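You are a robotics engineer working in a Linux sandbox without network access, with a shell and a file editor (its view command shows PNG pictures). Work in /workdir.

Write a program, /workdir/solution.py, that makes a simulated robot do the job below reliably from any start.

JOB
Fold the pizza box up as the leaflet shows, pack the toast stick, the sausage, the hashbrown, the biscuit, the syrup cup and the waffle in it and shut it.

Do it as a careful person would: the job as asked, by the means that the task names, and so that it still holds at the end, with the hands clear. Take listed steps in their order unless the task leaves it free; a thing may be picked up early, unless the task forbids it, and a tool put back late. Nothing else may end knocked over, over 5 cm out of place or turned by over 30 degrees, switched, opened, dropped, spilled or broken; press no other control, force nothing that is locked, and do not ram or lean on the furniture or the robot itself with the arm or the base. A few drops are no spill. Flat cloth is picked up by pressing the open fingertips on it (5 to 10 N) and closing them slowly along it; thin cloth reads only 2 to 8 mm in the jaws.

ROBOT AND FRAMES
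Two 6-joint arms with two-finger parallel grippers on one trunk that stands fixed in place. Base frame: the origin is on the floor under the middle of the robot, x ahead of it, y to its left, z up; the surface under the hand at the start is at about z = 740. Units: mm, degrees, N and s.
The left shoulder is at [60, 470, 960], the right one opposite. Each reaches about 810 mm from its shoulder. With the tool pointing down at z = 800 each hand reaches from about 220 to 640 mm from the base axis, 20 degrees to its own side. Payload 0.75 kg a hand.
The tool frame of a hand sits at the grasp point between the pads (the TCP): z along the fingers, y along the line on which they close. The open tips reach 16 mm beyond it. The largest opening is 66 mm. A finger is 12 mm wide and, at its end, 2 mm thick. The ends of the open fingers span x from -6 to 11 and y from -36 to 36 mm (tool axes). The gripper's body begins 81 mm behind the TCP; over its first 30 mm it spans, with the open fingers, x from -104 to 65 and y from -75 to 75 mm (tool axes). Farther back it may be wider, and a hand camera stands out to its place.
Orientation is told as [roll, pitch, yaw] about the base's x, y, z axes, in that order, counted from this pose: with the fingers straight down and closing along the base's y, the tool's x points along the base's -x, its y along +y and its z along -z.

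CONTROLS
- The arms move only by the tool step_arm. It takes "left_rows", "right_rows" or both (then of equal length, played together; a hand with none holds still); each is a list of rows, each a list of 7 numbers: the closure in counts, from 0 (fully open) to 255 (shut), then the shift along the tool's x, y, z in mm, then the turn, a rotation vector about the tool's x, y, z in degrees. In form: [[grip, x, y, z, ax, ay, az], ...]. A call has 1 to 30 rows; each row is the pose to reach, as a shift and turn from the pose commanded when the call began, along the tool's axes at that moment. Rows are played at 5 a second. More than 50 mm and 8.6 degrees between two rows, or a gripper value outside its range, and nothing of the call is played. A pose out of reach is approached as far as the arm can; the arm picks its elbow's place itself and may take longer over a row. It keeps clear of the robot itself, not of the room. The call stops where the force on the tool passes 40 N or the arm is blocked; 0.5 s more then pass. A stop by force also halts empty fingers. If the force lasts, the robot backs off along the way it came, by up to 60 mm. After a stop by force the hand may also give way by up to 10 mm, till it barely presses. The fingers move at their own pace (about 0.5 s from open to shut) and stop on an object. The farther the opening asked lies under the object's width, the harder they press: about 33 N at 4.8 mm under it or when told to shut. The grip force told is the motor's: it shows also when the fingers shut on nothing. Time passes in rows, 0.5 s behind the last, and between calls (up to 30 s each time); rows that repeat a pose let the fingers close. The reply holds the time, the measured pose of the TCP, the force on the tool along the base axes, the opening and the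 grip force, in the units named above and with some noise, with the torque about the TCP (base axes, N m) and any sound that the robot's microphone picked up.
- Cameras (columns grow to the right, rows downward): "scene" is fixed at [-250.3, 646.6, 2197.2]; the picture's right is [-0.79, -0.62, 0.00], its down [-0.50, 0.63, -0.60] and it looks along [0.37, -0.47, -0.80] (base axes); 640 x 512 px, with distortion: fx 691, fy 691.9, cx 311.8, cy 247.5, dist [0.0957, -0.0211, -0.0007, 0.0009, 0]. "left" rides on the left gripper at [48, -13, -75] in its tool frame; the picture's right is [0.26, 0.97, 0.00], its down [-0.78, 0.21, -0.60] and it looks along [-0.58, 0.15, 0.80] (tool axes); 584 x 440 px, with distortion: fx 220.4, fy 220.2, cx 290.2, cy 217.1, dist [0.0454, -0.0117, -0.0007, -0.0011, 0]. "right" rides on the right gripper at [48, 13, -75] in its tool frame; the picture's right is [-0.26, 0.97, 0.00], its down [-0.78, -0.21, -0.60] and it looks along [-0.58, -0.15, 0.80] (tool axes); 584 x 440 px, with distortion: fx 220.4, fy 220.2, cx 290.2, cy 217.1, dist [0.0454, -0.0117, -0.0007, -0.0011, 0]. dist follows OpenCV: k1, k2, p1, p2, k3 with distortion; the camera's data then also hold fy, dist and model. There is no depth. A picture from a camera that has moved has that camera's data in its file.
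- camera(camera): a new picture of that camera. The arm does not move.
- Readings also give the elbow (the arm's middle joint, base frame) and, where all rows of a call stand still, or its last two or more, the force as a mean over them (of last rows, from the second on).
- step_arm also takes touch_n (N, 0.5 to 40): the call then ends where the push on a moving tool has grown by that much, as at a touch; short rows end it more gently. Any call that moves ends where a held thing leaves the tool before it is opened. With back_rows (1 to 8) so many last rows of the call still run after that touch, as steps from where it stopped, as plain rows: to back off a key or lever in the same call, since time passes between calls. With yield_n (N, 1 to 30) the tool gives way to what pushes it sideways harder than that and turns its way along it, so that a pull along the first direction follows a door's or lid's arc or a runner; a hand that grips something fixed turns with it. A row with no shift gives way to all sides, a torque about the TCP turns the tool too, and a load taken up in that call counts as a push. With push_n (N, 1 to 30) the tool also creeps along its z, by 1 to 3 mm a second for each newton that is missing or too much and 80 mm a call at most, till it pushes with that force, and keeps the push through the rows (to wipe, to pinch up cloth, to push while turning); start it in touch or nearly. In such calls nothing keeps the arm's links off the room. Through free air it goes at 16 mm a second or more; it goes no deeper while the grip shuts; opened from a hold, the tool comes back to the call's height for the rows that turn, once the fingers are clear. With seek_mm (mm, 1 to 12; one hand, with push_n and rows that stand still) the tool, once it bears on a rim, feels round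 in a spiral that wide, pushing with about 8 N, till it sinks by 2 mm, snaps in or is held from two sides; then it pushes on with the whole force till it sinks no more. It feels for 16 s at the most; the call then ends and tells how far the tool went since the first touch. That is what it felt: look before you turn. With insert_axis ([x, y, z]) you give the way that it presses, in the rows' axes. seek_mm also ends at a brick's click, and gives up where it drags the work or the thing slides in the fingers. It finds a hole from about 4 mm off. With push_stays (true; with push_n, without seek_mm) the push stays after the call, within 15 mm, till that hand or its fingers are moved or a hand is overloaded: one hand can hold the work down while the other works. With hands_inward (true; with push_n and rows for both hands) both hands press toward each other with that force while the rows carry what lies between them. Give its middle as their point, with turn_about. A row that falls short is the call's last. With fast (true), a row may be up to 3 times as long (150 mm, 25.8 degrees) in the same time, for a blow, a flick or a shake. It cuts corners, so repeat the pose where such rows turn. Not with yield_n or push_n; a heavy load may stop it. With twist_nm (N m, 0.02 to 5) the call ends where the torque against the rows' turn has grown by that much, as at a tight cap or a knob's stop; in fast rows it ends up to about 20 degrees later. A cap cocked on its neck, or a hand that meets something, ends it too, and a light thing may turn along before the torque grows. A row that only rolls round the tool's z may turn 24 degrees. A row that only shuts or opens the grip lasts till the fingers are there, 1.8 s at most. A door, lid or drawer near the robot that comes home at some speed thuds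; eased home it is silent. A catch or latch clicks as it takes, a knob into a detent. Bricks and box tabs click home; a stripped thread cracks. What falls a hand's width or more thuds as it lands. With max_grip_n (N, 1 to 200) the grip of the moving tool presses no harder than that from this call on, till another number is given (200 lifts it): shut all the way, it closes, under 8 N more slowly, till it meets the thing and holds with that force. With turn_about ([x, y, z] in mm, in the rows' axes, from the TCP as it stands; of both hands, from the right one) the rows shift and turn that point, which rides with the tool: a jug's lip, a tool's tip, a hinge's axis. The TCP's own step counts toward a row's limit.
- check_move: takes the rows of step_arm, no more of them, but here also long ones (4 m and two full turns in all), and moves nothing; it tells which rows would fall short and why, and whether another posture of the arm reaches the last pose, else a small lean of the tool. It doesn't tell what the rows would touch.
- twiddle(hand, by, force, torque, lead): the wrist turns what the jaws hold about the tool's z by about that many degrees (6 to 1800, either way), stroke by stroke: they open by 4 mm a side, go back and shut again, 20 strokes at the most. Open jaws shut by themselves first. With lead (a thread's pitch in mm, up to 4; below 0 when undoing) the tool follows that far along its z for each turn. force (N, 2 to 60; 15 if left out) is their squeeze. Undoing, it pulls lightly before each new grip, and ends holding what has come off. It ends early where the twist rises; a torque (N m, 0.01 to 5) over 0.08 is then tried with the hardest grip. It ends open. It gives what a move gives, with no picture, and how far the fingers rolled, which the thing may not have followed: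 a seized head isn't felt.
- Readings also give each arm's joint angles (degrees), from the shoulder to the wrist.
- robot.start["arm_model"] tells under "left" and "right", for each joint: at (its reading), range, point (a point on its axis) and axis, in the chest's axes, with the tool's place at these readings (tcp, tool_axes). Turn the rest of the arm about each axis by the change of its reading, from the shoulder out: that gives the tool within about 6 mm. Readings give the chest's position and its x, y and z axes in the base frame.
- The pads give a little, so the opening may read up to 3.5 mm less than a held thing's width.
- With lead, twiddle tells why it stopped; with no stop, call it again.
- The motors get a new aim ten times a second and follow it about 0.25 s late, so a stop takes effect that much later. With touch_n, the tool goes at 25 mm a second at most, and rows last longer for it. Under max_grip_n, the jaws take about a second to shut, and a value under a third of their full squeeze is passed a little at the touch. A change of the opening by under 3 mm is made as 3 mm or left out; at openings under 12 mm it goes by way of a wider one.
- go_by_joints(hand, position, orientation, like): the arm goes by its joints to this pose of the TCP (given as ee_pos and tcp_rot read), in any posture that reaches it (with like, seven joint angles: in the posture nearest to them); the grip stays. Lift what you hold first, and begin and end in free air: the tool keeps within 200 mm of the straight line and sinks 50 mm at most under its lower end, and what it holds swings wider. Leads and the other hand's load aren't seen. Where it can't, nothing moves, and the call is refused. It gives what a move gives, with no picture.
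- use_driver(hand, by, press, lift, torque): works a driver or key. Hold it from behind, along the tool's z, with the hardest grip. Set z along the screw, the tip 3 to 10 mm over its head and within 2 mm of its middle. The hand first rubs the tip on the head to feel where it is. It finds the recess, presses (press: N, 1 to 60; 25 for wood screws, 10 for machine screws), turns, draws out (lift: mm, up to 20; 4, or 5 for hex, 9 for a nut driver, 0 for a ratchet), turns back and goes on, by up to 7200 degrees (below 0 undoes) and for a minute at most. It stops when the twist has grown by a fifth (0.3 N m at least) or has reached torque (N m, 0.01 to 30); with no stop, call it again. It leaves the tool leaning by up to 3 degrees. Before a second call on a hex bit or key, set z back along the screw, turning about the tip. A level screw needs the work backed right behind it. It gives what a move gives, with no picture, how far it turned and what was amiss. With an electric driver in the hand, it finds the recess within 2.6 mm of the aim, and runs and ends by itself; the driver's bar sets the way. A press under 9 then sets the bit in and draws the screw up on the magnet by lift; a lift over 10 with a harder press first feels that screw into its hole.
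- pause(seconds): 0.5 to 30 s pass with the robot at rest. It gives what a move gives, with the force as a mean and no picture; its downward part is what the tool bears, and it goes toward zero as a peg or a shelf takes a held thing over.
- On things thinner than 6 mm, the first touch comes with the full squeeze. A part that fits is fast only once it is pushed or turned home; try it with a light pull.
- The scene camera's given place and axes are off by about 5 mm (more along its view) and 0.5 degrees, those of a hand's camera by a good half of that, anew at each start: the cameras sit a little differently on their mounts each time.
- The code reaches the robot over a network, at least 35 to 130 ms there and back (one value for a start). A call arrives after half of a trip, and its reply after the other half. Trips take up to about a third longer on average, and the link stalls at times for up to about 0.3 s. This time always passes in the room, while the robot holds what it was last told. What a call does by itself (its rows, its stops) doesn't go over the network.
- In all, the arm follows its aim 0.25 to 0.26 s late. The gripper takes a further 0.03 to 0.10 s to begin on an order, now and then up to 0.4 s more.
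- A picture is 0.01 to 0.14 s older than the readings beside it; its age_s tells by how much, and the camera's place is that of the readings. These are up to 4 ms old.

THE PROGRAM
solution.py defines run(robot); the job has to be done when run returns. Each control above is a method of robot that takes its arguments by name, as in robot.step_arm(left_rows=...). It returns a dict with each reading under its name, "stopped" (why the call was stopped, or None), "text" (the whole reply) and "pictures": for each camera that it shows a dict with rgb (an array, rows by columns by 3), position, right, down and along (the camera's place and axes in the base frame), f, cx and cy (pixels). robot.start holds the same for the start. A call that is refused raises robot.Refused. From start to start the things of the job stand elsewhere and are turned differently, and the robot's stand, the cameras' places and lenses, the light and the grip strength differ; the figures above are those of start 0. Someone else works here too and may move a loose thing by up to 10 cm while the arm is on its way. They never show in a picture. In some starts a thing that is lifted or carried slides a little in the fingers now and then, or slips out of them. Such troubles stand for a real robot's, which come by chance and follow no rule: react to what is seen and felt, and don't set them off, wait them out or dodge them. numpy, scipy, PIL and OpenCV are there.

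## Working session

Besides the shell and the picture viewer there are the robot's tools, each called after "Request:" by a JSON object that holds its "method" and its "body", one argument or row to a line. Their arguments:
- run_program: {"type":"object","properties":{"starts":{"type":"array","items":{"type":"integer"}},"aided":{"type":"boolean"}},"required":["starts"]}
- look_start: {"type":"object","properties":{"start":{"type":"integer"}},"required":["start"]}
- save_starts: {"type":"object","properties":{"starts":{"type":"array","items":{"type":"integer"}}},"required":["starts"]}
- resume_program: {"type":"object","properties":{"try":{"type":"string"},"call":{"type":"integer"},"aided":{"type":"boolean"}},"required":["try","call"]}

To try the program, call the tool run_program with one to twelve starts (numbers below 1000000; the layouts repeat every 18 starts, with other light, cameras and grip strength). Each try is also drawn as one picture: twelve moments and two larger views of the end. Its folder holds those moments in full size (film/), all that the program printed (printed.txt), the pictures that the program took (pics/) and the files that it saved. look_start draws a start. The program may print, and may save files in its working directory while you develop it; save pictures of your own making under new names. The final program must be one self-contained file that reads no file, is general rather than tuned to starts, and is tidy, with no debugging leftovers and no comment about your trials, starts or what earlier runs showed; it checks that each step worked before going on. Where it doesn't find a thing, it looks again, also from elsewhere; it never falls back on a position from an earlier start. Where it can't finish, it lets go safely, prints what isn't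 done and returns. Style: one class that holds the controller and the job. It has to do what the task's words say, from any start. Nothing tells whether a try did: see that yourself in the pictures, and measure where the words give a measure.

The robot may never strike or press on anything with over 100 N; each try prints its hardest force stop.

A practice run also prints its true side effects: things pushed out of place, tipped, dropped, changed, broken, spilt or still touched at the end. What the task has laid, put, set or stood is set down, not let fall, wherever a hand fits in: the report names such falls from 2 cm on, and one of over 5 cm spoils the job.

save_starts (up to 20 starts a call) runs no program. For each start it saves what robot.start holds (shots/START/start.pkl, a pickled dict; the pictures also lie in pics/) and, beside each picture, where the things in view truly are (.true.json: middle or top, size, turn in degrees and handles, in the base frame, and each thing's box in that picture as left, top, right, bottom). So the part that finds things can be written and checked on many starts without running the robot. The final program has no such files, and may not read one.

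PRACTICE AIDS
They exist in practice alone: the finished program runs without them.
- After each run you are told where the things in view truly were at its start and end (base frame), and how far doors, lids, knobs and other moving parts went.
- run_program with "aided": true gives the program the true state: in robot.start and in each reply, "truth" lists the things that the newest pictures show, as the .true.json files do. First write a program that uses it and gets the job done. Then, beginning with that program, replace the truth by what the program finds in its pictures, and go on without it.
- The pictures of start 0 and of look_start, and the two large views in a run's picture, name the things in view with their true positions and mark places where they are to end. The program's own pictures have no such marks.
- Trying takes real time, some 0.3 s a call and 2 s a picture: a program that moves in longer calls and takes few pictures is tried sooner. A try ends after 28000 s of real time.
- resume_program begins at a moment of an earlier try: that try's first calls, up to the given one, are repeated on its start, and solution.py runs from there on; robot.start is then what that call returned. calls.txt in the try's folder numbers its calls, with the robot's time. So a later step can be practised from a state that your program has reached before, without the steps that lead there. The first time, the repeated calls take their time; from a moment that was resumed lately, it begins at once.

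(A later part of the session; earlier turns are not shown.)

```bash
cd /workdir; cat src/a_head.py src/b_motion.py
```

```text
"""Folds a flat pizza box blank, packs six foods into it and shuts it.

Units are mm, degrees and N. A hand's pose is that of its tip: the middle of the line
between the two fingertips. The box frame lies on the table under the middle of the box's
floor, with y toward the front wall, x toward the far side wall and z up.
"""
import re
from collections import namedtuple
from contextlib import suppress
from functools import partial
from itertools import product

import cv2
import numpy as np
from scipy.ndimage import map_coordinates
from scipy.spatial.transform import Rotation

X, Y, Z = np.eye(3)
HANDS = ("left", "right")
TABLE = 740.0

# The arms.
SHOULDER = {"left": np.array([60.0, 470.0, 960.0]), "right": np.array([60.0, -470.0, 960.0])}
MIRROR = {"left": np.array([-1, 1, 1, -1, 1, -1]), "right": np.ones(6)}
UPPER_ARM, FOREARM, HAND_LENGTH = np.array([60.0, 0.0, 300.0]), 300.0, 199.7
JOINT_LOW = np.array([-172, -100, 24, -172, -102, -172])
JOINT_HIGH = np.array([172, 67, 174, 172, 122, 172])
STIFFNESS = np.array([1.4, 5.0, 5.3, 1.4, 2.5, 0.25])  # N m per degree
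TIP = np.array([3.0, 0.0, 16.0])
DOWN = np.diag([-1.0, 1.0, -1.0])
OPEN = 66.0
TIP_THICKNESS, TIP_WIDTH = 2.3, 10.0
PIN = 15.0  # the force that pins the card to the table
HULL = np.array([(0, 40, -117, 38), (0, -40, -117, 38), (45, 0, -112, 30), (-80, 0, -115, 26), (0, 0, -50, 25),
                 (0, 0, -170, 45), (0, 0, -220, 50)])  # balls that cover a hand: middle from the tip, radius
STEEPEST = 46.0  # how far the hand leans with a fingertip on the table

PARKED = {"left": np.array([290.0, 470.0, 1000.0]), "right": np.array([190.0, -700.0, 1060.0])}
BEAM = 200.0  # no part of a hand may come nearer to the robot's frame than this x

# The map of the table.
MAP_CORNER, MAP_SIZE, MAP_STEP = np.array([0.0, -1100.0]), (1000, 1800), 5.0

# The blank: for each panel its parent, a point and the axis of its crease, and its outline.
CARD = 3.0
CARD_COLOUR = np.array([1.07, 1.0, 0.95])
PALE, WARM = 0.39, 0.5  # the log of red over blue is under the one on card and over the other on wood


def mirrored(half):
    return half + [(-x, y) for x, y in half[::-1]]


def blank_panels():
    panels = {
        "floor": (None, (0, 0), X, mirrored([(96.5, 101.5), (96.5, -101.5)])),
        "front": ("floor", (0, 101.5), X, mirrored([(97.8, 154.6), (97.8, 101.5)])),
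        "top": ("front", (0, 154.6), X, mirrored([(92.5, 161.4), (96.5, 154.6)])),
        "inner": ("top", (0, 161.4), X, mirrored(
            [(36, 211.5), (37.5, 214.3), (68.5, 214.3), (70, 211.5), (92.5, 211.5), (92.5, 161.4)])),
        "back": ("floor", (0, -101.5), -X, mirrored([(96.5, -101.5), (96.5, -157.2)])),
        "lid": ("back", (0, -157.2), -X, mirrored([(92, -157.2), (92, -346)])),
        "flap": ("lid", (0, -346), -X, mirrored([(87, -346), (75, -391)])),
    }
    for name, s in (("far", 1), ("near", -1)):
        parts = {
            name: ("floor", (96.5, 0), -s * Y, [(96.5, 98), (149.7, 98), (149.7, -98), (96.5, -98)]),
            name + " front ear": (name, (0, 98), X, [
                (99.7, 98), (99.7, 157), (138, 157), (148, 137.5), (148, 98)]),
            name + " back ear": (name, (0, -98), -X, [
                (148, -98), (148, -140), (138, -160.3), (99.7, -160.3), (99.7, -98)]),
            name + " wing": ("lid", (92, 0), -s * Y, [
                (92, -162), (104, -166), (120, -181.5), (136, -208), (136, -323), (92, -340.5)]),
        }
        for part, (parent, (x, y), axis, outline) in parts.items():
            panels[part] = (parent, (s * x, y), axis, [(s * a, b) for a, b in outline][::s])
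    return panels


PANELS = blank_panels()
SIDES = {"near": -1, "far": 1}
CREASES = [name for name in PANELS if name != "floor"]
SLOTS = [[(s * 35, 97.6), (s * 35, 92), (s * 71, 92), (s * 71, 97.6)][::s] for s in (1, -1)]

FLAT = 8.0  # a panel under this angle has no gap for a fingertip
SURPRISE = 0.5  # how many edge points a fit must gain for each squared spread by which it departs from what was expected
FIXED = 1e-3  # the doubt about a fold that can't move
HOLD = 15.0  # how long a crease is held bent so that it sets
# Panels that are stood up: length, the angle gained by each lift, the angle kept after they were leant over, the
# least angle that will do, and how far they are held bent for that.
Standing = namedtuple("Standing", "length gain leant least bend")
STANDING = {"near": Standing(53.2, 14, 70, 80, 156), "far": Standing(53.2, 14, 70, 80, 156),
            "wing": Standing(44, 16, 76, 88, 163), "flap": Standing(45, 15, 67, 52, 0), "inner": Standing(53.5, 7, 59, 45, 0)}

# The folds of the tray once its front wall is latched.
TRAY = {"front": 90, "top": 83, "inner": 97, "near": 89, "far": 89, "near front ear": 90, "far front ear": 90}

# The board and the foods: size, radius of the corners, colour beside the table's wood, grain, and how much
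# white light they may mirror.
Thing = namedtuple("Thing", "size corner tint grain glares")
THINGS = {
    "board": Thing((190, 300, 12), 0, (0.01, -0.15, -0.68), 0.03, (0, 0.12, 0.3)),
    "toast stick": Thing((99, 27, 20), 3, (-0.02, 0.3, 0.32), 0.09, (0,)),
    "sausage": Thing((85, 20, 20), 9, (0.23, -0.03, -0.5), 0.07, (0, 0.1)),
    "hashbrown": Thing((80, 48, 17), 14, (0.01, 0.33, 0.27), 0.04, (0,)),
    "biscuit": Thing((51, 51, 24), 25.5, (-0.12, -0.03, 0.46), 0.03, (0,)),
    "syrup cup": Thing((46, 46, 22), 23, (0.25, 1.0, 0.0), 0.06, (0, 0.2, 0.6)),
    "waffle": Thing((55, 55, 17), 2, (0.03, 0.25, 0.0), 0.14, (0,)),
}
VIVID = np.array([0.24, 0.5, 9])  # stronger tints than these count alike
# Where the foods go in the box, lengthwise along its y. This leaves room for the fingers, the wings and the flap.
PACKING = {"toast stick": (-52, -41), "sausage": (-12, -49), "hashbrown": (43, -51),
           "biscuit": (-53, 53), "syrup cup": (-6, 23), "waffle": (51, 40)}
CARRY = TABLE + 74  # the fingertips' height at which a food passes over the walls

# Where each quantity sits in the estimator's state.
JOINTS = {"left": slice(0, 6), "right": slice(6, 12)}
MOUNT = {"left": slice(12, 15), "right": slice(15, 18)}
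SCENE, BOX, WOBBLE = slice(18, 24), slice(24, 27), slice(27, 33)
FOLD = {name: 33 + i for i, name in enumerate(CREASES)}
STATE_SIZE = 33 + len(CREASES)
LID = [FOLD["back"], FOLD["lid"]]
LID_POSES = [(0, 0), (30, 30), (52, 38), (75, 45), (88, 62), (88, 91)]  # the back wall's and the lid's folds, from flat to shut


Crease = namedtuple("Crease", "origin out sense tilt lean")
Fit = namedtuple("Fit", "state covariance right wrong")  # with the numbers of edge points that fit and that lie on wood
Transfer = namedtuple("Transfer", "cost name hand take put goal")  # take and put are grips: yaw, lean and roll


class Failed(Exception):
    """A step of the job could not be done."""


def vec(*values):
    return np.array(values, float)


def unit(v):
    return v / (np.linalg.norm(v, axis=-1, keepdims=True) + 1e-12)


def turn(rotvec):
    """The rotation matrix of a rotation vector in degrees."""
    return cv2.Rodrigues(np.radians(np.asarray(rotvec, float)))[0]


def turn_of(matrix):
    return Rotation.from_matrix(matrix).as_rotvec(degrees=True)


def from_rpy(rpy):
    return Rotation.from_euler("xyz", rpy, degrees=True).as_matrix() @ DOWN


def to_rpy(matrix):
    return Rotation.from_matrix(matrix @ DOWN).as_euler("xyz", degrees=True)


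def wrap(angle, period=360.0):
    return (angle + period / 2) % period - period / 2


def excess(value):
    return np.maximum(value, 0)


def lasting(angle, held=0.0):
    """The angle to which a crease springs back once it was bent that far for so many seconds."""
    return (0.66 - 0.1 * np.exp(-held / 8)) * (angle - 13.4)


def links(hand, q):
    """The elbow, the wrist, the tip, the tool's axes and the six joint axes."""
    q = q * MIRROR[hand]
    base = turn(Z * q[0])
    fore = base @ turn(Y * (q[1] + q[2]))
    rolled = fore @ turn(Z * q[3])
    tool = rolled @ turn(Y * q[4]) @ turn(Z * q[5])
    elbow = SHOULDER[hand] + base @ turn(Y * q[1]) @ UPPER_ARM
    wrist = elbow + fore[:, 2] * FOREARM
    axes = np.array([Z, base[:, 1], base[:, 1], fore[:, 2], rolled[:, 1], tool[:, 2]])
    return elbow, wrist, wrist + tool @ (TIP + Z * HAND_LENGTH), tool, axes * MIRROR[hand][:, None]


def forward(hand, q):
    return links(hand, q)[2:4]


def hull(tip, tool):
    return tip + HULL[:, :3] @ tool.T


def arm_balls(hand, q, width):
    """Balls that cover the fingers, the hand and the forearm: their middles and radii."""
    elbow, wrist, tip, tool, _ = links(hand, q)
    fingers = [(0, s * (width + thickness) / 2, -depth, max(thickness / 2, 4.5))
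               for depth, thickness in ((4, 4), (13, 7.5), (24, 12), (37, 17), (52, 23), (70, 26)) for s in (1, -1)]
    balls = np.vstack([fingers, HULL[HULL[:, 2] < -80]])
    return (np.vstack([tip + balls[:, :3] @ tool.T, np.linspace(wrist, elbow, 6)[1:]]),
            np.r_[balls[:, 3], np.full(5, 45)])


def outline_distance(places, size, corner):
    """How far places lie outside a rectangle with round corners about the origin; below zero inside it."""
    beyond = np.abs(places[..., :2]) - np.asarray(size)[..., :2] / 2 + np.asarray(corner)[..., None]
    return np.linalg.norm(excess(beyond), axis=-1) + np.minimum(beyond.max(-1), 0) - corner


def clearance(middles, radii, solids):
    """The least gap between some balls and some slabs: (axes, middles, sizes, corner radii)."""
    axes, places, sizes, corners = solids
    local = np.einsum("bsi,sij->bsj", middles[:, None] - places, axes)
    aside, above = outline_distance(local, sizes, corners), np.abs(local[..., 2]) - sizes[:, 2] / 2
    return ((np.hypot(excess(aside), excess(above)) + np.minimum(np.maximum(aside, above), 0)).min(1) - radii).min()


def symmetry(name):
    """The least turn after which a thing looks the same."""
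    (length, width, _), corner = THINGS[name][:2]
    return 180 if length != width else 90 if corner < width / 2 else 15


def inverse(hand, tip, tool, like=None):
    """Joint angles for a pose, the wrist's nearest to `like`; None beyond the arm's reach."""
    wrist = tip - tool @ (TIP + Z * HAND_LENGTH) - SHOULDER[hand]
    upper = np.linalg.norm(UPPER_ARM)
    cosine = (wrist @ wrist - upper ** 2 - FOREARM ** 2) / (2 * upper * FOREARM)
    if abs(cosine) > 1:
        return None
    bend = np.arccos(cosine)
    lean = (np.arctan2(np.hypot(*wrist[:2]), wrist[2])
            - np.arctan2(FOREARM * np.sin(bend), upper + FOREARM * cosine))
    crook = np.arctan2(UPPER_ARM[0], UPPER_ARM[2])
    arm = np.degrees([np.arctan2(wrist[1], wrist[0]), lean - crook, bend + crook])
    m = (turn(Z * arm[0]) @ turn(Y * (arm[1] + arm[2]))).T @ tool
    roll, pitch, spin = np.degrees([np.arctan2(m[1, 2], m[0, 2]), np.arccos(np.clip(m[2, 2], -1, 1)),
                                    np.arctan2(m[2, 1], -m[2, 0])])
    ways = [np.r_[arm, roll, pitch, spin] * MIRROR[hand],
            np.r_[arm, wrap(roll + 180), -pitch, wrap(spin + 180)] * MIRROR[hand]]
    if like is None:
        return min(ways, key=lambda q: abs(q[3]))
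    return min(ways, key=lambda q: np.abs(q - like)[3:].sum())


def pixels(picture, points):
    """Where points, given in the camera's axes, lie in its picture."""
    depth = np.maximum(points[..., 2], 1e-3)
    x, y = points[..., 0] / depth, points[..., 1] / depth
    r = np.minimum(x * x + y * y, 4)
    k1, k2, p1, p2, k3 = picture["dist"]
    gain = 1 + r * (k1 + r * (k2 + r * k3))
    return np.stack([picture["f"] * (x * gain + 2 * p1 * x * y + p2 * (r + 2 * x * x)) + picture["cx"],
                     picture["fy"] * (y * gain + p1 * (r + 2 * y * y) + 2 * p2 * x * y) + picture["cy"]], -1)


def in_view(points):
    return np.hypot(points[..., 0], points[..., 1]) < 1.9 * points[..., 2]


def camera_axes(picture):
    return np.array([picture["right"], picture["down"], picture["along"]], float).T


def tinted(rgb, gains):
    return np.uint8(np.clip(rgb * np.float32(gains) + 0.5, 0, 255))


def glazed(tint, wood, glare):
    """How a tint looks when that share of the wood's brightness is mirrored in it."""
    redness, yellowness, brightness = wood + tint
    light = excess(np.exp(brightness + vec(redness, 0, -yellowness)) - 8) ** 2.2 + glare * (np.exp(wood[2]) - 8) ** 2.2
    red, green, blue = np.log(light ** (1 / 2.2) + 8)
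    return vec(red - green, green - blue, green) - wood


def sample(image, where):
    return map_coordinates(image, [where[..., 1], where[..., 0]], order=1, mode="nearest")


def depth_map(mask):
    """How far inside a mask of the table each place lies; below zero outside it."""
    inner, outer = (cv2.distanceTransform(np.uint8(m), cv2.DIST_L2, 5) for m in (mask, ~mask))
    return (inner - outer) * MAP_STEP


def on_map(image, places):
    return sample(image, ((places[..., :2] - MAP_CORNER) / MAP_STEP)[..., ::-1])


def family(name):
    """A panel and all that hang on it."""
    return [name] + [other for child in CREASES if PANELS[child][0] == name for other in family(child)]


def panel_poses(state):
    """For each panel, the rotation and shift from the flat blank to the base frame."""
    x, y, yaw = state[BOX]
    poses = {"floor": (turn(Z * yaw), vec(x, y, TABLE))}
    for name in CREASES:
        parent, (px, py), axis, _ = PANELS[name]
        rotation, shift = poses[parent]
        pivot = vec(px, py, CARD / 2)
        folded = rotation @ turn(axis * state[FOLD[name]])
        poses[name] = (folded, shift + rotation @ pivot - folded @ pivot)
    return poses


def box_edges():
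    """Points along the panels' edges: panel, place, direction, outward normal, and the fold that must be
    bent for a crease to show as an edge (-1 for a cut edge)."""
    names, places, ways, folds = [], [], [], []
    outlines = [(name, PANELS[name][3]) for name in PANELS] + [("floor", slot) for slot in SLOTS]
    for name, outline in outlines:
        for a, b in zip(outline, outline[1:] + outline[:1]):
            a, b = vec(*a, 0), vec(*b, 0)
            length = np.linalg.norm(b - a)
            if length < 9:
                continue
            way = (b - a) / length
            for s in np.linspace(3, length - 3, int(length / 5) + 1):
                beyond = a + way * s + np.cross(Z, way) * 1.0
                joined = [key for key, other in PANELS.items() if key != name
                          and cv2.pointPolygonTest(np.float32(other[3]), tuple(beyond[:2]), False) >= 0]
                if not joined or name in ("front", "top", "lid", *SIDES) and "ear" not in joined[0]:
                    names.append(name)
                    places.append(a + way * s)
                    ways.append(way)
                    folds.append(FOLD[name if joined[0] == PANELS[name][0] else joined[0]] if joined else -1)
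    return np.array(names), np.array(places), np.array(ways), np.cross(Z, ways), np.array(folds)


EDGE_PANEL, EDGE_PLACE, EDGE_WAY, EDGE_OUT, EDGE_FOLD = box_edges()


class PizzaBoxJob:
    """The arms' controller, the estimator of arms and box, and the job."""

    def __init__(self, robot):
        self.robot = robot
        self.reading = robot.start
        self.state = np.zeros(STATE_SIZE)
        spread = np.full(STATE_SIZE, FIXED)
        for hand in HANDS:
            spread[JOINTS[hand]] = [0.7, 0.6, 0.6, 2.2, 2.2, 2.5]
            spread[MOUNT[hand]] = 0.35
        spread[SCENE] = [6, 6, 8, 0.5, 0.5, 0.5]
        self.covariance = np.diag(spread ** 2)
        self.camera_shift = {hand: np.zeros(3) for hand in HANDS}
        self.command = {}
        self.adrift = set()  # the hands whose commanded pose is known only roughly
        self.aim = {}
        self.trend = {hand: np.zeros(6) for hand in HANDS}
        self.trim = {hand: np.zeros(6) for hand in HANDS}
        self.effort = {hand: np.zeros(6) for hand in HANDS}
        self.width = {hand: OPEN for hand in HANDS}
        self.force = {hand: np.zeros(3) for hand in HANDS}
        self.load = {hand: np.zeros(3) for hand in HANDS}
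        self.squeeze = 200.0
        self.carrying = False
        self.clicks = 0
        self.table_felt = 0.0  # how much higher the left hand feels the table than it is thought to be
        self.squared = set()  # the side walls that a grip has set upright
        self.room = self.support = None
        self.gains = {}  # for each camera, its white balance
        self.wood = {}  # for each camera, the colour of the table
        self.things = {}  # for the board and each food: x, y, the height it lies at, and its turn

    # ------------------------------------------------------------------ the arms

    def call(self, control, **arguments):
        reply = getattr(self.robot, control)(**arguments)
        if "left_ee_pos" in reply:
            self.reading = reply
        self.clicks += reply["text"].count("click")
        return reply

    def read_pose(self, hand):
        tool = from_rpy(self.reading[hand + "_tcp_rot"])
        return vec(*self.reading[hand + "_ee_pos"]) + tool @ TIP, tool

    def read_joints(self, hand):
        rough = np.delete(vec(*self.reading[hand + "_joint angles"]), 2)
        fine = inverse(hand, *self.read_pose(hand), like=rough)
        return rough if fine is None else fine

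    def joints(self, hand):
        """The true joint angles, as far as they are known."""
        return self.read_joints(hand) + self.state[JOINTS[hand]]

    def pose(self, hand):
        return forward(hand, self.joints(hand))

    def leeway(self, hand, q):
        """How far each joint is from its limits; below zero for a pose that is out of reach."""
        if q is None:
            return -np.ones(6)
        read = q - self.state[JOINTS[hand]]
        return np.minimum(read - JOINT_LOW, JOINT_HIGH - read)

    def reaches(self, hand, tip, tool, margin=4.0):
        return self.leeway(hand, inverse(hand, tip, tool)).min() > margin

    def order(self, hand, tip, tool):
        """Commands a pose outright. Rows count from the commanded pose, and after a stop that is only about
        where each hand stands."""
        try:
            self.call("go_by_joints", hand=hand, position=list(map(float, tip - tool @ TIP)),
                      orientation=list(map(float, to_rpy(tool))))
            self.command[hand] = tip, tool
            self.adrift.discard(hand)
        except self.robot.Refused:
            self.command[hand] = self.read_pose(hand)
            self.adrift.add(hand)

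    def anchor(self, hand):
        self.aim[hand], self.force[hand], self.effort[hand] = self.joints(hand), np.zeros(3), np.zeros(6)
        self.order(hand, *self.read_pose(hand))

    def motor_pose(self, hand, q, force, trend):
        """The pose to command so that the soft joints, moving with that trend, are at q and exert the force."""
        elbow, wrist, tip, _, axes = links(hand, q)
        reach = np.hypot(*(wrist - SHOULDER[hand])[:2])
        sag = vec(0, 0.0024 * reach, 0.37, 0, 0, 0)
        friction = vec(0.15, 0.15 + 0.0014 * reach, 0.48, 0.2, 0.27, 0.17)
        pivots = np.array([SHOULDER[hand]] * 2 + [elbow] + [wrist] * 3)
        torque = np.cross(axes, tip - pivots) @ force / 1000
        lead = friction * trend - sag + torque / STIFFNESS + self.trim[hand] + self.effort[hand]
        return forward(hand, q - self.state[JOINTS[hand]] + lead)

    def play(self, tracks, trend=None):
        """Plays, for each hand, a list of (joint angles, opening, force), one entry a row.

        The lead that overcomes the joints' friction is taken back at the end: a joint that rests has none.
        """
        count = max(len(track) for track in tracks.values()) + 2
        poses = {}
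        for hand, track in tracks.items():
            poses[hand] = []
            for k, (q, width, force) in enumerate(track + track[-1:] * (count - len(track))):
                if k < len(track):
                    self.trend[hand] = np.clip((q - self.aim[hand]) / 0.04, -1, 1) if trend is None else trend
                self.aim[hand], self.width[hand], self.force[hand] = q, width, force
                poses[hand].append((*self.motor_pose(hand, q, force, self.trend[hand] * (k <= len(track))), width))
        rows = [{hand: poses[hand][i] for hand in tracks} for i in range(count)]
        while rows:
            batch, last = [], self.command
            while rows and len(batch) < 30:
                now = rows[0]
                parts = 1 + int(max(max(np.linalg.norm(now[h][0] - last[h][0]) / 47,
                                        np.linalg.norm(turn_of(last[h][1].T @ now[h][1])) / 8.4) for h in tracks))
                last = {h: (*self.between(last[h], now[h], 1 / parts), now[h][2]) for h in tracks}
                if any(np.linalg.norm(turn_of(self.command[h][1].T @ last[h][1])) > 150 for h in tracks):
                    break
                batch.append(last)
                rows = rows[parts == 1:]
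            rows = batch[self.send(batch):] + rows

    def send(self, batch):
        """Sends one call's rows; tells how many of them were played."""
        arguments = {}
        for hand in batch[0]:
            tip, tool = self.command[hand]
            arguments[hand + "_rows"] = [
                [float(np.clip(255 * (1 - width / OPEN), 0, 255)),
                 *map(float, (p - r @ TIP - tip + tool @ TIP) @ tool), *map(float, turn_of(tool.T @ r))]
                for p, r, width in (row[hand] for row in batch)]
        reply = self.call("step_arm", max_grip_n=self.squeeze, **arguments)
        stop, played = reply["stopped"] or "", len(batch)
        if "left the tool" in stop and not self.carrying:
            played = int(re.search(r"row (\d+)", stop).group(1))
        elif stop or "out of reach" in reply["text"]:
            for hand in HANDS:
                self.anchor(hand)
            raise Failed("the arm stopped short: " + (stop or "out of reach"))
        self.command.update({hand: pose[:2] for hand, pose in batch[played - 1].items()})
        if stop:
            for hand in HANDS:
                self.order(hand, *self.command[hand])
        return played

    @staticmethod
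    def between(a, b, share):
        return a[0] + (b[0] - a[0]) * share, a[1] @ turn(turn_of(a[1].T @ b[1]) * share)

    def track(self, hand, waypoints, speed, start=None, least=1):
        """Rows along straight lines through waypoints: (tip, tool[, opening[, force]])."""
        q, width, force = start or (self.aim[hand], self.width[hand], self.force[hand])
        here = forward(hand, q)
        rows = []
        for tip, tool, *rest in waypoints:
            new_width = rest[0] if rest and rest[0] is not None else width
            new_force = rest[1] if len(rest) > 1 else np.zeros(3)
            count = max(least, int(np.ceil(max(np.linalg.norm(tip - here[0]) / speed,
                                               np.linalg.norm(turn_of(here[1].T @ tool)) / 7.5))))
            for k in range(1, count + 1):
                q = inverse(hand, *self.between(here, (tip, tool), k / count), like=q)
                if self.leeway(hand, q).min() < 0:
                    raise Failed(f"the {hand} hand can't reach {np.round(tip)}")
                rows.append((q, width + (new_width - width) * k / count, force + (new_force - force) * k / count))
            here, width, force = (tip, tool), new_width, new_force
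        return rows

    def move(self, hand, *waypoints, speed=35.0):
        self.play({hand: self.track(hand, waypoints, speed)})

    def settle(self, hand, tolerance=1.2, tries=4):
        """In free air, trims the command till the tip rests where it was aimed."""
        for _ in range(tries):
            if np.linalg.norm(self.pose(hand)[0] - forward(hand, self.aim[hand])[0]) < tolerance:
                break
            error = self.aim[hand] - self.joints(hand)
            away = np.abs(error) > [0.05, 0.07, 0.08, 0.2, 0.15, 0.3]
            onward = away & (np.sign(error) * self.trend[hand] > 0.9)
            self.trim[hand] = np.clip(self.trim[hand] + error * np.where(onward, 0.9, 0.4 * away), -0.7, 0.7)
            self.play({hand: [(self.aim[hand], self.width[hand], self.force[hand])]}, np.sign(error) * away)

    def strive(self, hand):
        """Under a load, asks more of the joints that have given way; tells how far off the tip is."""
        limit = vec(3.5, 1.5, 1.2, 1.5, 1.0, 2.0)
        self.effort[hand] = np.clip(self.effort[hand] + 0.9 * (self.aim[hand] - self.joints(hand)), -limit, limit)
        return np.linalg.norm(self.pose(hand)[0] - forward(hand, self.aim[hand])[0])

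    def grip(self, hand, width, rows=1):
        self.play({hand: [(self.aim[hand], width, self.force[hand])] * rows})

    def strain(self, hand, poses, alone=False):
        """How awkward a series of poses is for the arm: near its limits, with the wrist straight, or close to the
        robot's frame or the other hand, which is parked for work done alone."""
        q, cost, other = None, 0.0, HANDS[hand == "left"]
        other = hull(*((PARKED[other], DOWN) if alone else self.pose(other)))
        for tip, tool, *_ in poses:
            q = inverse(hand, tip, tool, like=q)
            room = self.leeway(hand, q)
            if room.min() < 4:
                return np.inf
            balls = hull(tip, tool)
            gap = (np.linalg.norm(balls[:, None] - other, axis=2) - HULL[:, 3] - HULL[:, 3:]).min()
            cost = max(cost, excess(20 - room).sum() + 2 * excess(20 - abs(q[4])) + 2 * excess(20 - gap)
                       + excess(BEAM - (balls[:, 0] - HULL[:, 3]).min()))
        return cost + abs(inverse(hand, *poses[0][:2])[5] - self.aim[hand][5]) / 60

    def crossing(self, hand, start, goal, height, arch):
        """Joint angles from one posture to another, with the tip at least that high and in an arch above that."""
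        way = [forward(hand, start + (goal - start) * k / 20) for k in range(21)]
        count = 1 + int(arch / 25 + 20 * max(
            max(np.linalg.norm(b[0] - a[0]) / 42, np.linalg.norm(turn_of(a[1].T @ b[1])) / 7.5) for a, b in zip(way, way[1:])))
        path = []
        for share in np.linspace(0, 1, count + 1)[1:-1]:
            q = start + (goal - start) * share
            _, wrist, place, axes, _ = links(hand, q)
            lift = excess(height - place[2]) + arch * np.sqrt(np.sin(np.pi * share))
            radial = (wrist - SHOULDER[hand]) * [1, 1, 0]
            reach = np.sqrt(excess(max(np.linalg.norm(wrist - SHOULDER[hand]), 575) ** 2
                                   - (wrist[2] + lift - SHOULDER[hand][2]) ** 2))
            lifted = inverse(hand, place + Z * lift - unit(radial) * excess(np.linalg.norm(radial) - reach), axes, like=q)
            path.append(lifted if self.leeway(hand, lifted).min() > 0 else q)
        return path + [goal]

    def travel(self, hand, tip, tool, width=None, height=TABLE + 110):
        """Goes up to a height, over by the joints (in an arch where the lid is in the way) and straight down to a pose."""
        here, axes = forward(hand, self.aim[hand])
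        self.effort[hand] = np.zeros(6)
        if hand in self.adrift:
            self.order(hand, *self.command[hand])
        width = self.width[hand] if width is None else width
        rows = self.track(hand, [(here + Z * max(height - here[2], 0), axes)], 45) if here[2] < height - 5 else []
        start, opening = (rows[-1][0] if rows else self.aim[hand]), self.width[hand]
        above = tip + Z * max(height - tip[2], 0)
        goal = inverse(hand, above, tool)
        if self.leeway(hand, goal).min() < 0:
            raise Failed(f"the {hand} hand can't reach {np.round(tip)}")
        lid = self.solids(family("lid"))
        path = max((self.crossing(hand, start, goal, min(height, above[2]), arch)
                    for arch in ((0, 70, 140, 210) if self.state[FOLD["back"]] > 15 else (0,))),
                   key=lambda path: round(min(25, *(clearance(*arm_balls(hand, q, OPEN), lid) for q in path)) / 4))
        rows += [(q, opening + (width - opening) * (k + 1) / len(path), np.zeros(3)) for k, q in enumerate(path)]
        self.play({hand: rows + self.track(hand, [(tip, tool, width)], 30, start=rows[-1])})

    def regulate(self, hand, force, most=9.0):
        """Trims what is asked of the joints toward that force on the world; tells how much push is missing."""
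        miss = vec(*self.reading[hand + "_contact_force"]) + force
        miss[:2] -= np.clip(miss[:2], -1.5, 1.5)
        self.force[hand] = self.force[hand] + np.clip(miss * [0.5, 0.5, 0.8], -most, most)
        return -miss[2]

    def bear(self, hand, waypoints, force, speed=7.0, rows=14):
        """Goes through waypoints while the fingertips bear on the card, in the end with that force."""
        track = self.track(hand, waypoints, speed)
        rise = (force - self.load[hand]) / len(track)
        for k in range(0, len(track), rows):
            part = track[k:k + rows]
            self.play({hand: [(q, width, self.force[hand] + rise * (i + 1)) for i, (q, width, _) in enumerate(part)]})
            self.load[hand] = self.load[hand] + rise * len(part)
            self.regulate(hand, self.load[hand], 4.0)

    def press(self, hand, pose, push):
        """Comes down to a pose and presses till the force is there."""
        self.load[hand] = -Z * push
        track = self.track(hand, [pose], 6)
        self.play({hand: track + [(*track[-1][:2], -Z * push * share) for share in (0, 0.5, 1)]})
        for _ in range(6):
            if abs(self.regulate(hand, -Z * push)) < 3.5:
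                return
            self.grip(hand, self.width[hand])
        raise Failed(f"the {hand} hand finds nothing to press on")
```

```bash
cd /workdir; cat src/c_vision.py
```

```text
    # ------------------------------------------------------------------ seeing

    def shoot(self, name):
        """A new picture, with the joint angles and the mount of the camera that took it."""
        picture = dict(self.call("camera", camera=name)["pictures"][name], name=name)
        picture["rgb"] = tinted(picture["rgb"], self.gains.get(name, 1))
        if name in HANDS:
            tip, tool = self.read_pose(name)
            picture["joints"] = self.read_joints(name)
            picture["mount"] = ((picture["position"] - tip) @ tool, tool.T @ camera_axes(picture))
            picture["opening"] = self.reading[name + "_width"]
        return picture

    def camera_pose(self, picture, state=None):
        """The camera's true place and axes."""
        state = self.state if state is None else state
        name = picture["name"]
        if name == "scene":
            return picture["position"] + state[SCENE][:3], turn(state[SCENE][3:]) @ camera_axes(picture)
        tip, tool = forward(name, picture["joints"] + state[JOINTS[name]])
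        tool = turn(state[WOBBLE][3:]) @ tool @ turn(state[MOUNT[name]])
        place, axes = picture["mount"]
        return tip + state[WOBBLE][:3] + tool @ (place + self.camera_shift[name]), tool @ axes

    def project(self, picture, points, state=None):
        place, axes = self.camera_pose(picture, state)
        return pixels(picture, (points - place) @ axes)

    def sight_fingers(self, pictures):
        """Finds how a hand's camera sits, from the edges of the open fingers in its pictures."""
        lines = []
        for s in (-1, 1):
            lines += [((2.5, 33 * s, 0), (-3.5, 33 * s, 0), Z), ((-5.6, 33 * s, -4.7), (-9.6, 33 * s, -57.7), -X),
                      ((6.05, 37.6 * s, -4.7), (10.9, 46.9 * s, -27.7), Y * s)]
        points = np.concatenate([np.linspace(a, b, 8) for a, b, _ in lines])
        ways = np.repeat([unit(vec(*b) - vec(*a)) for a, b, _ in lines], 8, 0)
        outs = np.repeat([out for _, _, out in lines], 8, 0)
        first = pictures[0]
        red = np.mean([cv2.GaussianBlur(p["rgb"][..., 0].astype(np.float32), (0, 0), 0.7) for p in pictures], 0)
        place, axes = first["mount"]
        shift = vec(0, 0, -1.7)

        def seen(offset, at=points):
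            return pixels(first, (at - place - offset) @ axes)

        for span in (18, 10, 5, 3):
            spot = seen(shift)
            normal = unit(seen(shift, points + ways) - spot)[:, ::-1] * [-1, 1]
            normal *= np.sign(((seen(shift, points + outs) - spot) * normal).sum(1))[:, None]
            steps = np.arange(-span - 2, span + 2.01, 0.25)
            line = sample(red, spot[:, None] + steps[:, None] * normal[:, None])
            rise = (line[:, 12:-4] - line[:, 4:-12]) / (line[:, :-16] + 30)
            found = rise.max(1) > 0.25
            target = spot + steps[8:-8][rise.argmax(1), None] * normal
            for _ in range(5):
                miss = ((target - seen(shift)) * normal).sum(1)
                slope = np.stack([((seen(shift + d) - seen(shift)) * normal).sum(1) for d in np.eye(3)], 1)
                weight = found / (1 + (miss / max(0.5, span / 5)) ** 2)
                shift = shift + np.linalg.solve(slope.T @ (slope * weight[:, None]) + np.eye(3) / 50,
                                                slope.T @ (weight * miss) - shift / 50)
        self.camera_shift[first["name"]] = shift

    def learn_colours(self, pictures):
        """Balances a camera's white on the card, in these pictures too, and notes the colour of the table's wood."""
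        name = pictures[0]["name"]
        card = np.concatenate([p["rgb"][self.silhouette(p, self.state, PANELS) > 0] for p in pictures]).astype(float)
        card = card[(card.min(1) > 70) & (card.max(1) < 250) & (card[:, 0] < 1.6 * card[:, 2])]
        if len(card) < 500:
            raise Failed(f"the {name} camera doesn't see the box")
        gains = CARD_COLOUR * np.median(card[:, 1:2] / card, 0)
        self.gains[name] = self.gains.get(name, 1) * gains
        for picture in pictures:
            picture["rgb"] = tinted(picture["rgb"], gains)
        colours = np.array([self.colours(picture["rgb"], 1.5) for picture in pictures])
        wooden = (colours[..., 0] > 0.25) & (colours[..., 1] > 0.3) & (colours[..., 2] > np.log(50))
        self.wood[name] = np.median(colours[wooden], 0)

    def calibrate(self, pictures):
        """Learns how a hand and its camera sit, from views of the box."""
        self.sight_fingers(pictures)
        self.learn_colours(pictures)
        good = 0
        for picture in pictures:
            with suppress(Failed):
                self.observe(picture)
                good += 1
        if good < 3:
            raise Failed(f"the {pictures[0]['name']} hand's camera doesn't see the box")

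    def top_view(self, picture, height, corner, size, scale):
        """The picture as seen from straight above at that height; rows run along x, columns along y."""
        x, y = np.meshgrid(*(corner[i] + np.arange(0, size[i], scale) for i in (0, 1)), indexing="ij")
        place, axes = self.camera_pose(picture)
        points = (np.stack([x, y, np.full_like(x, height)], -1) - place) @ axes
        spot = pixels(picture, points).astype(np.float32)
        spot[np.hypot(points[..., 0], points[..., 1]) > 1.8 * points[..., 2]] = -9
        return cv2.remap(picture["rgb"], spot[..., 0], spot[..., 1], cv2.INTER_LINEAR)

    def find_blank(self, picture):
        """Finds the flat blank anywhere on the table; tells how well it matches, from 0 to 1."""
        corner, scale, half = vec(-250, -1150), 5.0, 72
        view = self.top_view(picture, TABLE + CARD, corner, (1400, 2100), scale).astype(np.float32)
        warmth = np.log((view[..., 0] + 8) / (view[..., 2] + 8))
        card = ((warmth < 0.42) & (view[..., 2] > 85)).astype(np.float32)
        wood = ((warmth > 0.55) & (view[..., 0] > 60)).astype(np.float32)
        middle = vec(0, -90, 0)
        best = (-1,)
        for yaw in range(-180, 180, 3):
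            shape = np.zeros((2 * half + 1,) * 2, np.uint8)
            for *_, outline in PANELS.values():
                points = (np.c_[outline, np.zeros(len(outline))] - middle) @ turn(Z * yaw).T / scale + half
                cv2.fillPoly(shape, [np.round(points[:, 1::-1]).astype(np.int32)], 1)
            rim = cv2.dilate(shape, np.ones((7, 7))) - shape
            score = cv2.matchTemplate(card - wood, np.float32(shape / shape.sum() - 0.5 * rim / rim.sum()),
                                      cv2.TM_CCORR) / 1.5
            row, column = np.unravel_index(score.argmax(), score.shape)
            best = max(best, (score.max(), yaw, row, column))
        score, yaw, row, column = best
        self.state[BOX] = [*(corner + (vec(row, column) + half) * scale - (turn(Z * yaw) @ middle)[:2]), yaw]
        self.forget(BOX, [15, 15, 3])
        return score

    def map_table(self, pictures):
        """Maps how far each place lies from the table's rim and from the things that stand on it."""
        views = [self.top_view(picture, TABLE, MAP_CORNER, MAP_SIZE, MAP_STEP) for picture in pictures]
        blank = np.zeros(views[0].shape[:2], np.uint8)
        for *_, outline in PANELS.values():
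            corners = np.array([self.at(x, y, 0)[:2] for x, y in outline])
            cv2.fillPoly(blank, [np.int32((corners - MAP_CORNER)[:, ::-1] / MAP_STEP + 0.5)], 1)
        around = cv2.dilate(blank, np.ones((21, 21))) > blank
        table = cv2.dilate(blank, np.ones((5, 5)))
        for view in views:
            red, green, blue = cv2.split(cv2.GaussianBlur(view.astype(np.float32), (0, 0), 0.7) + 8)
            hue, warm = np.log(red / green), np.log(red / blue) > PALE
            table |= (warm & (red > 0.6 * np.median(red[around & warm]))
                      & (np.abs(hue - np.median(hue[around & warm])) < 0.17))
        parts = cv2.connectedComponents(cv2.morphologyEx(table, cv2.MORPH_OPEN, np.ones((7, 7))))[1]
        table = parts == np.median(parts[blank > 0])
        unseen = cv2.dilate(np.uint8(~views[0].any(-1)), np.ones((5, 5))) > 0
        free = table | unseen & (depth_map(table) > -70)
        free[:int(np.median(table[:, blank.any(0)].argmax(0))) + 6] = True
        self.room, self.support = depth_map(free), depth_map(table)

    def forget(self, where, spread):
        """Widens the doubt about a part of the state."""
        index = np.atleast_1d(np.arange(STATE_SIZE)[where])
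        self.covariance[index, index] += np.square(spread)

    def assume(self, name, angle, spread):
        """Takes a fold to be at an angle, whatever was thought of it."""
        self.covariance[FOLD[name], :] = self.covariance[:, FOLD[name]] = 0
        self.state[FOLD[name]] = angle
        self.forget(FOLD[name], spread)

    def edge_points(self, state, local):
        poses = panel_poses(state)
        points = np.zeros_like(local)
        for name, (rotation, shift) in poses.items():
            mine = EDGE_PANEL == name
            points[mine] = local[mine] @ rotation.T + shift
        return points

    def hidden(self, eye, points, state):
        """Which of the box's edge points don't show: on a flat crease, or behind a food or another panel."""
        covered = (EDGE_FOLD >= 0) & (state[EDGE_FOLD] < 60)
        for name, pose in self.things.items():
            if name in PACKING:
                size, corner = THINGS[name][:2]
                for height in (pose[2] + 3, pose[2] + size[2]):
                    share = (height - eye[2]) / (points[:, 2] - eye[2])
                    hit = (eye + (points - eye) * share[:, None] - pose[:3]) @ turn(Z * pose[3])
                    covered |= (share > 0) & (share < 1.05) & (outline_distance(hit, size, corner) < 8)
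        for name, (rotation, shift) in panel_poses(state).items():
            a, b = (eye - shift) @ rotation - Z * CARD / 2, (points - shift) @ rotation - Z * CARD / 2
            crosses = (a[2] * b[:, 2] < 0) & (np.abs(b[:, 2]) > CARD / 2 + 0.5) & (EDGE_PANEL != name)
            outline = np.float32(PANELS[name][3])
            for i in np.flatnonzero(crosses & ~covered):
                hit = a + (b[i] - a) * a[2] / (a[2] - b[i, 2])
                covered[i] = cv2.pointPolygonTest(outline, (hit[0], hit[1]), True) > -3
        return covered

    @staticmethod
    def tints(picture):
        """The picture's blue, in which card is bright, and its warmth, in which wood is."""
        rgb = cv2.GaussianBlur(picture["rgb"].astype(np.float32), (0, 0), 0.7)
        return rgb[..., 2], np.log((rgb[..., 0] + 8) / (rgb[..., 2] + 8))

    def search(self, picture, panels, step):
        """The state with the box moved, by some steps of that many mm, to where its outline best parts card from wood."""
        blue, warmth = self.tints(picture)
        card, wood = (warmth < PALE) & (blue > 55), warmth > WARM
        eye, axes = self.camera_pose(picture)
        points = self.edge_points(self.state, EDGE_PLACE + Z * CARD / 2)
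        out = self.edge_points(self.state, EDGE_PLACE + Z * CARD / 2 + EDGE_OUT) - points
        pick = np.flatnonzero(~self.hidden(eye, points, self.state) & np.isin(EDGE_PANEL, panels))[::2]
        ray = unit(points - eye)
        out = unit(out - ray * (out * ray).sum(1, keepdims=True))
        margin = (0.7 * step + 2 * np.linalg.norm(points - eye, axis=1) / picture["f"])[:, None]
        steps = np.arange(-10, 11)
        shifts = np.stack(np.meshgrid(steps, steps, [0]), -1).reshape(-1, 1, 3)
        middle, best = self.at(0, 0, 0), (-np.inf,)
        for yaw in np.arange(-8, 9) * 0.35 * step:
            spots = []
            for side in (-1, 1):
                moved = ((points + side * margin * out)[pick] - middle) @ turn(Z * yaw).T + middle + shifts * step
                ahead = (moved - eye) @ axes
                spot = np.round(pixels(picture, ahead)).astype(int)
                inside = np.all((spot >= 0) & (spot < card.shape[::-1]), -1) & in_view(ahead)
                spots.append((spot[..., 1] * inside, spot[..., 0] * inside))
            score = ((card[spots[0]] & wood[spots[1]]).sum(1) - 0.5 * (wood[spots[0]] & inside).sum(1)
                     - 0.5 * np.linalg.norm(shifts[:, 0], axis=1) - 1.5 * abs(yaw) / step)
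            best = max(best, (score.max(), *shifts[score.argmax(), 0, :2] * step, yaw))
        state = self.state.copy()
        state[BOX] += best[1:]
        return state

    def silhouette(self, picture, state, panels):
        """The part of the picture that these panels cover, less a narrow rim."""
        eye, axes = self.camera_pose(picture, state)
        poses, mask = panel_poses(state), np.zeros(picture["rgb"].shape[:2], np.uint8)
        for name in panels:
            corners, (rotation, shift) = np.array(PANELS[name][3]), poses[name]
            rim = np.concatenate(np.linspace(corners, np.roll(corners, -1, 0), 12, axis=1))
            ahead = (rim @ rotation[:, :2].T + shift - eye) @ axes
            if in_view(ahead).sum() > 2:
                cv2.fillPoly(mask, [np.int32(pixels(picture, ahead[in_view(ahead)]) + 0.5)], 1)
        return np.float32(cv2.erode(mask, np.ones((5, 5))))

    def fit_edges(self, picture, state, prior, panels):
        """Fits the state, from a guess, to the cut edges of these panels."""
        blue, warmth = self.tints(picture)
        trust = np.linalg.inv(self.covariance)
        loose = np.diag(self.covariance) > 1e-4
        for limit in (24, 14, 8, 5, 3, 3):
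            eye, axes = self.camera_pose(picture, state)
            floor = self.edge_points(state, EDGE_PLACE)
            up = self.edge_points(state, EDGE_PLACE + Z) - floor
            local = EDGE_PLACE + np.outer(((eye - floor) * up).sum(1) > 0, Z * CARD)

            def seen(state, at=local):
                return self.project(picture, self.edge_points(state, at), state)

            spot = seen(state)
            normal = unit(seen(state, local + EDGE_WAY) - spot)[:, ::-1] * [-1, 1]
            normal *= np.sign(((seen(state, local + EDGE_OUT) - spot) * normal).sum(1))[:, None]
            slope = np.zeros((len(spot), STATE_SIZE))
            slope[:, loose] = np.stack([((seen(state + d) - spot) * normal).sum(1) / 0.01
                                        for d in np.eye(STATE_SIZE)[loose] * 0.01], 1)
            points = self.edge_points(state, local)
            visible = (np.isin(EDGE_PANEL, panels) & in_view((points - eye) @ axes) & ~self.hidden(eye, points, state)
                       & np.all((spot > 4) & (spot < vec(*blue.shape[::-1]) - 5), 1))
            doubt = np.sqrt(np.einsum("ij,jk,ik->i", slope, self.covariance, slope))
            span = np.minimum(limit, 3 + 3 * doubt)[:, None]
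            steps = np.arange(-limit - 4, limit + 4.01, 0.5)
            where = spot[:, None] + steps[:, None] * normal[:, None]
            b, w = sample(blue, where), sample(warmth, where)
            steps = steps[8:-8]
            fall = b[:, 6:-10] - b[:, 10:-6]
            card_ends = (w[:, 2:-14] < PALE) & (b[:, 2:-14] > 55) & (np.maximum(w[:, 13:-3], w[:, 16:]) > w[:, 2:-14] + 0.25)
            score = fall * card_ends * (np.abs(steps) <= span) * (1 - 0.3 * (steps / span) ** 2)
            k, i = score[:, 1:-1].argmax(1) + 1, np.arange(len(spot))
            before, peak, after = fall[i, k - 1], fall[i, k], fall[i, k + 1]
            usable = visible & (score[i, k] > 12) & (peak >= before) & (peak >= after)
            miss = steps[k] + 0.25 * (before - after) / np.minimum(before - 2 * peak + after, -1e-6)
            step = np.zeros(STATE_SIZE)
            for round_ in range(6):
                noise = max(0.5, limit / (3 + 1.5 * round_))
                weight = usable * 0.2 / noise ** 2 / (1 + ((miss - slope @ step) / noise) ** 2) ** 2
                posterior = np.linalg.inv(slope.T @ (slope * weight[:, None]) + trust)
                step = posterior @ (slope.T @ (weight * miss) - trust @ (state - prior))
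            state = state + step
        wrong = (visible & (w[:, :6].min(1) > WARM) & (b[:, :6].min(1) > 15)
                 & (sample(self.silhouette(picture, state, panels), where[:, 2]) > 0.5))
        return Fit(state, (posterior + posterior.T) / 2, (usable & (np.abs(miss - slope @ step) < 1.2)).sum(), wrong.sum())

    def observe(self, picture, least=16):
        """Corrects the state by a picture of the box, trying several guesses where the doubt is wide."""
        self.state[WOBBLE] = 0
        self.covariance[WOBBLE, :] = self.covariance[:, WOBBLE] = 0
        self.forget(WOBBLE, [0.7, 0.7, 0.7, 0.2, 0.2, 0.2])
        for index in FOLD.values():  # a standing panel may have crept
            if self.state[index] > 20 and self.covariance[index, index] > FIXED:
                self.covariance[index, index] = max(self.covariance[index, index], 5)
        doubt = np.sqrt(np.diag(self.covariance))
        unsure = [name for name in CREASES if doubt[FOLD[name]] > 10]
        panels = [name for name in PANELS if not any(name in family(other) for other in unsure)]
        guesses = [self.state] + [self.search(picture, panels, step)
                                  for step, least in ((3.5, 1), (11.0, 10)) if doubt[BOX][2] > least]

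        def best_of(fits):
            return max(fits, key=lambda fit: fit.right - fit.wrong - SURPRISE * (
                (fit.state - self.state) @ np.linalg.solve(self.covariance, fit.state - self.state)))

        best = known = best_of(self.fit_edges(picture, guess, self.state, panels) for guess in guesses)
        for name in unsure:
            panels += [name] + [other for other in family(name) if other not in unsure]
            folds, angles = (LID, LID_POSES) if name == "lid" else ([FOLD[name]], [[0], [35], [65], [90]])
            guesses = np.tile([best.state, self.state], (len(angles) + 1, 1, 1))
            guesses[1:, :, folds] = np.array(angles)[:, None]
            best = best_of(self.fit_edges(picture, guess, prior, panels) for guess, prior in guesses)
        self.seen(picture, best)
        for fit in (best, known):
            if fit.right >= least + 3 * fit.wrong:
                self.state, self.covariance = fit.state, fit.covariance
                return
        raise Failed("the box isn't where it was")

    # ------------------------------------------------------------------ the box's frame

    def at(self, x, y, z):
        """A point of the box's frame in the base frame."""
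        return turn(Z * self.state[BOX][2]) @ vec(x, y, z) + vec(*self.state[BOX][:2], TABLE)

    def way(self, x, y, z):
        return turn(Z * self.state[BOX][2]) @ vec(x, y, z)

    def local(self, point):
        return (point - self.at(0, 0, 0)) @ turn(Z * self.state[BOX][2])

    def tool(self, along, closing):
        """Tool axes with the fingers along one direction of the box's frame, closing along another."""
        z = unit(self.way(*along))
        x = unit(np.cross(self.way(*closing), z))
        return np.array([x, np.cross(z, x), z]).T
```

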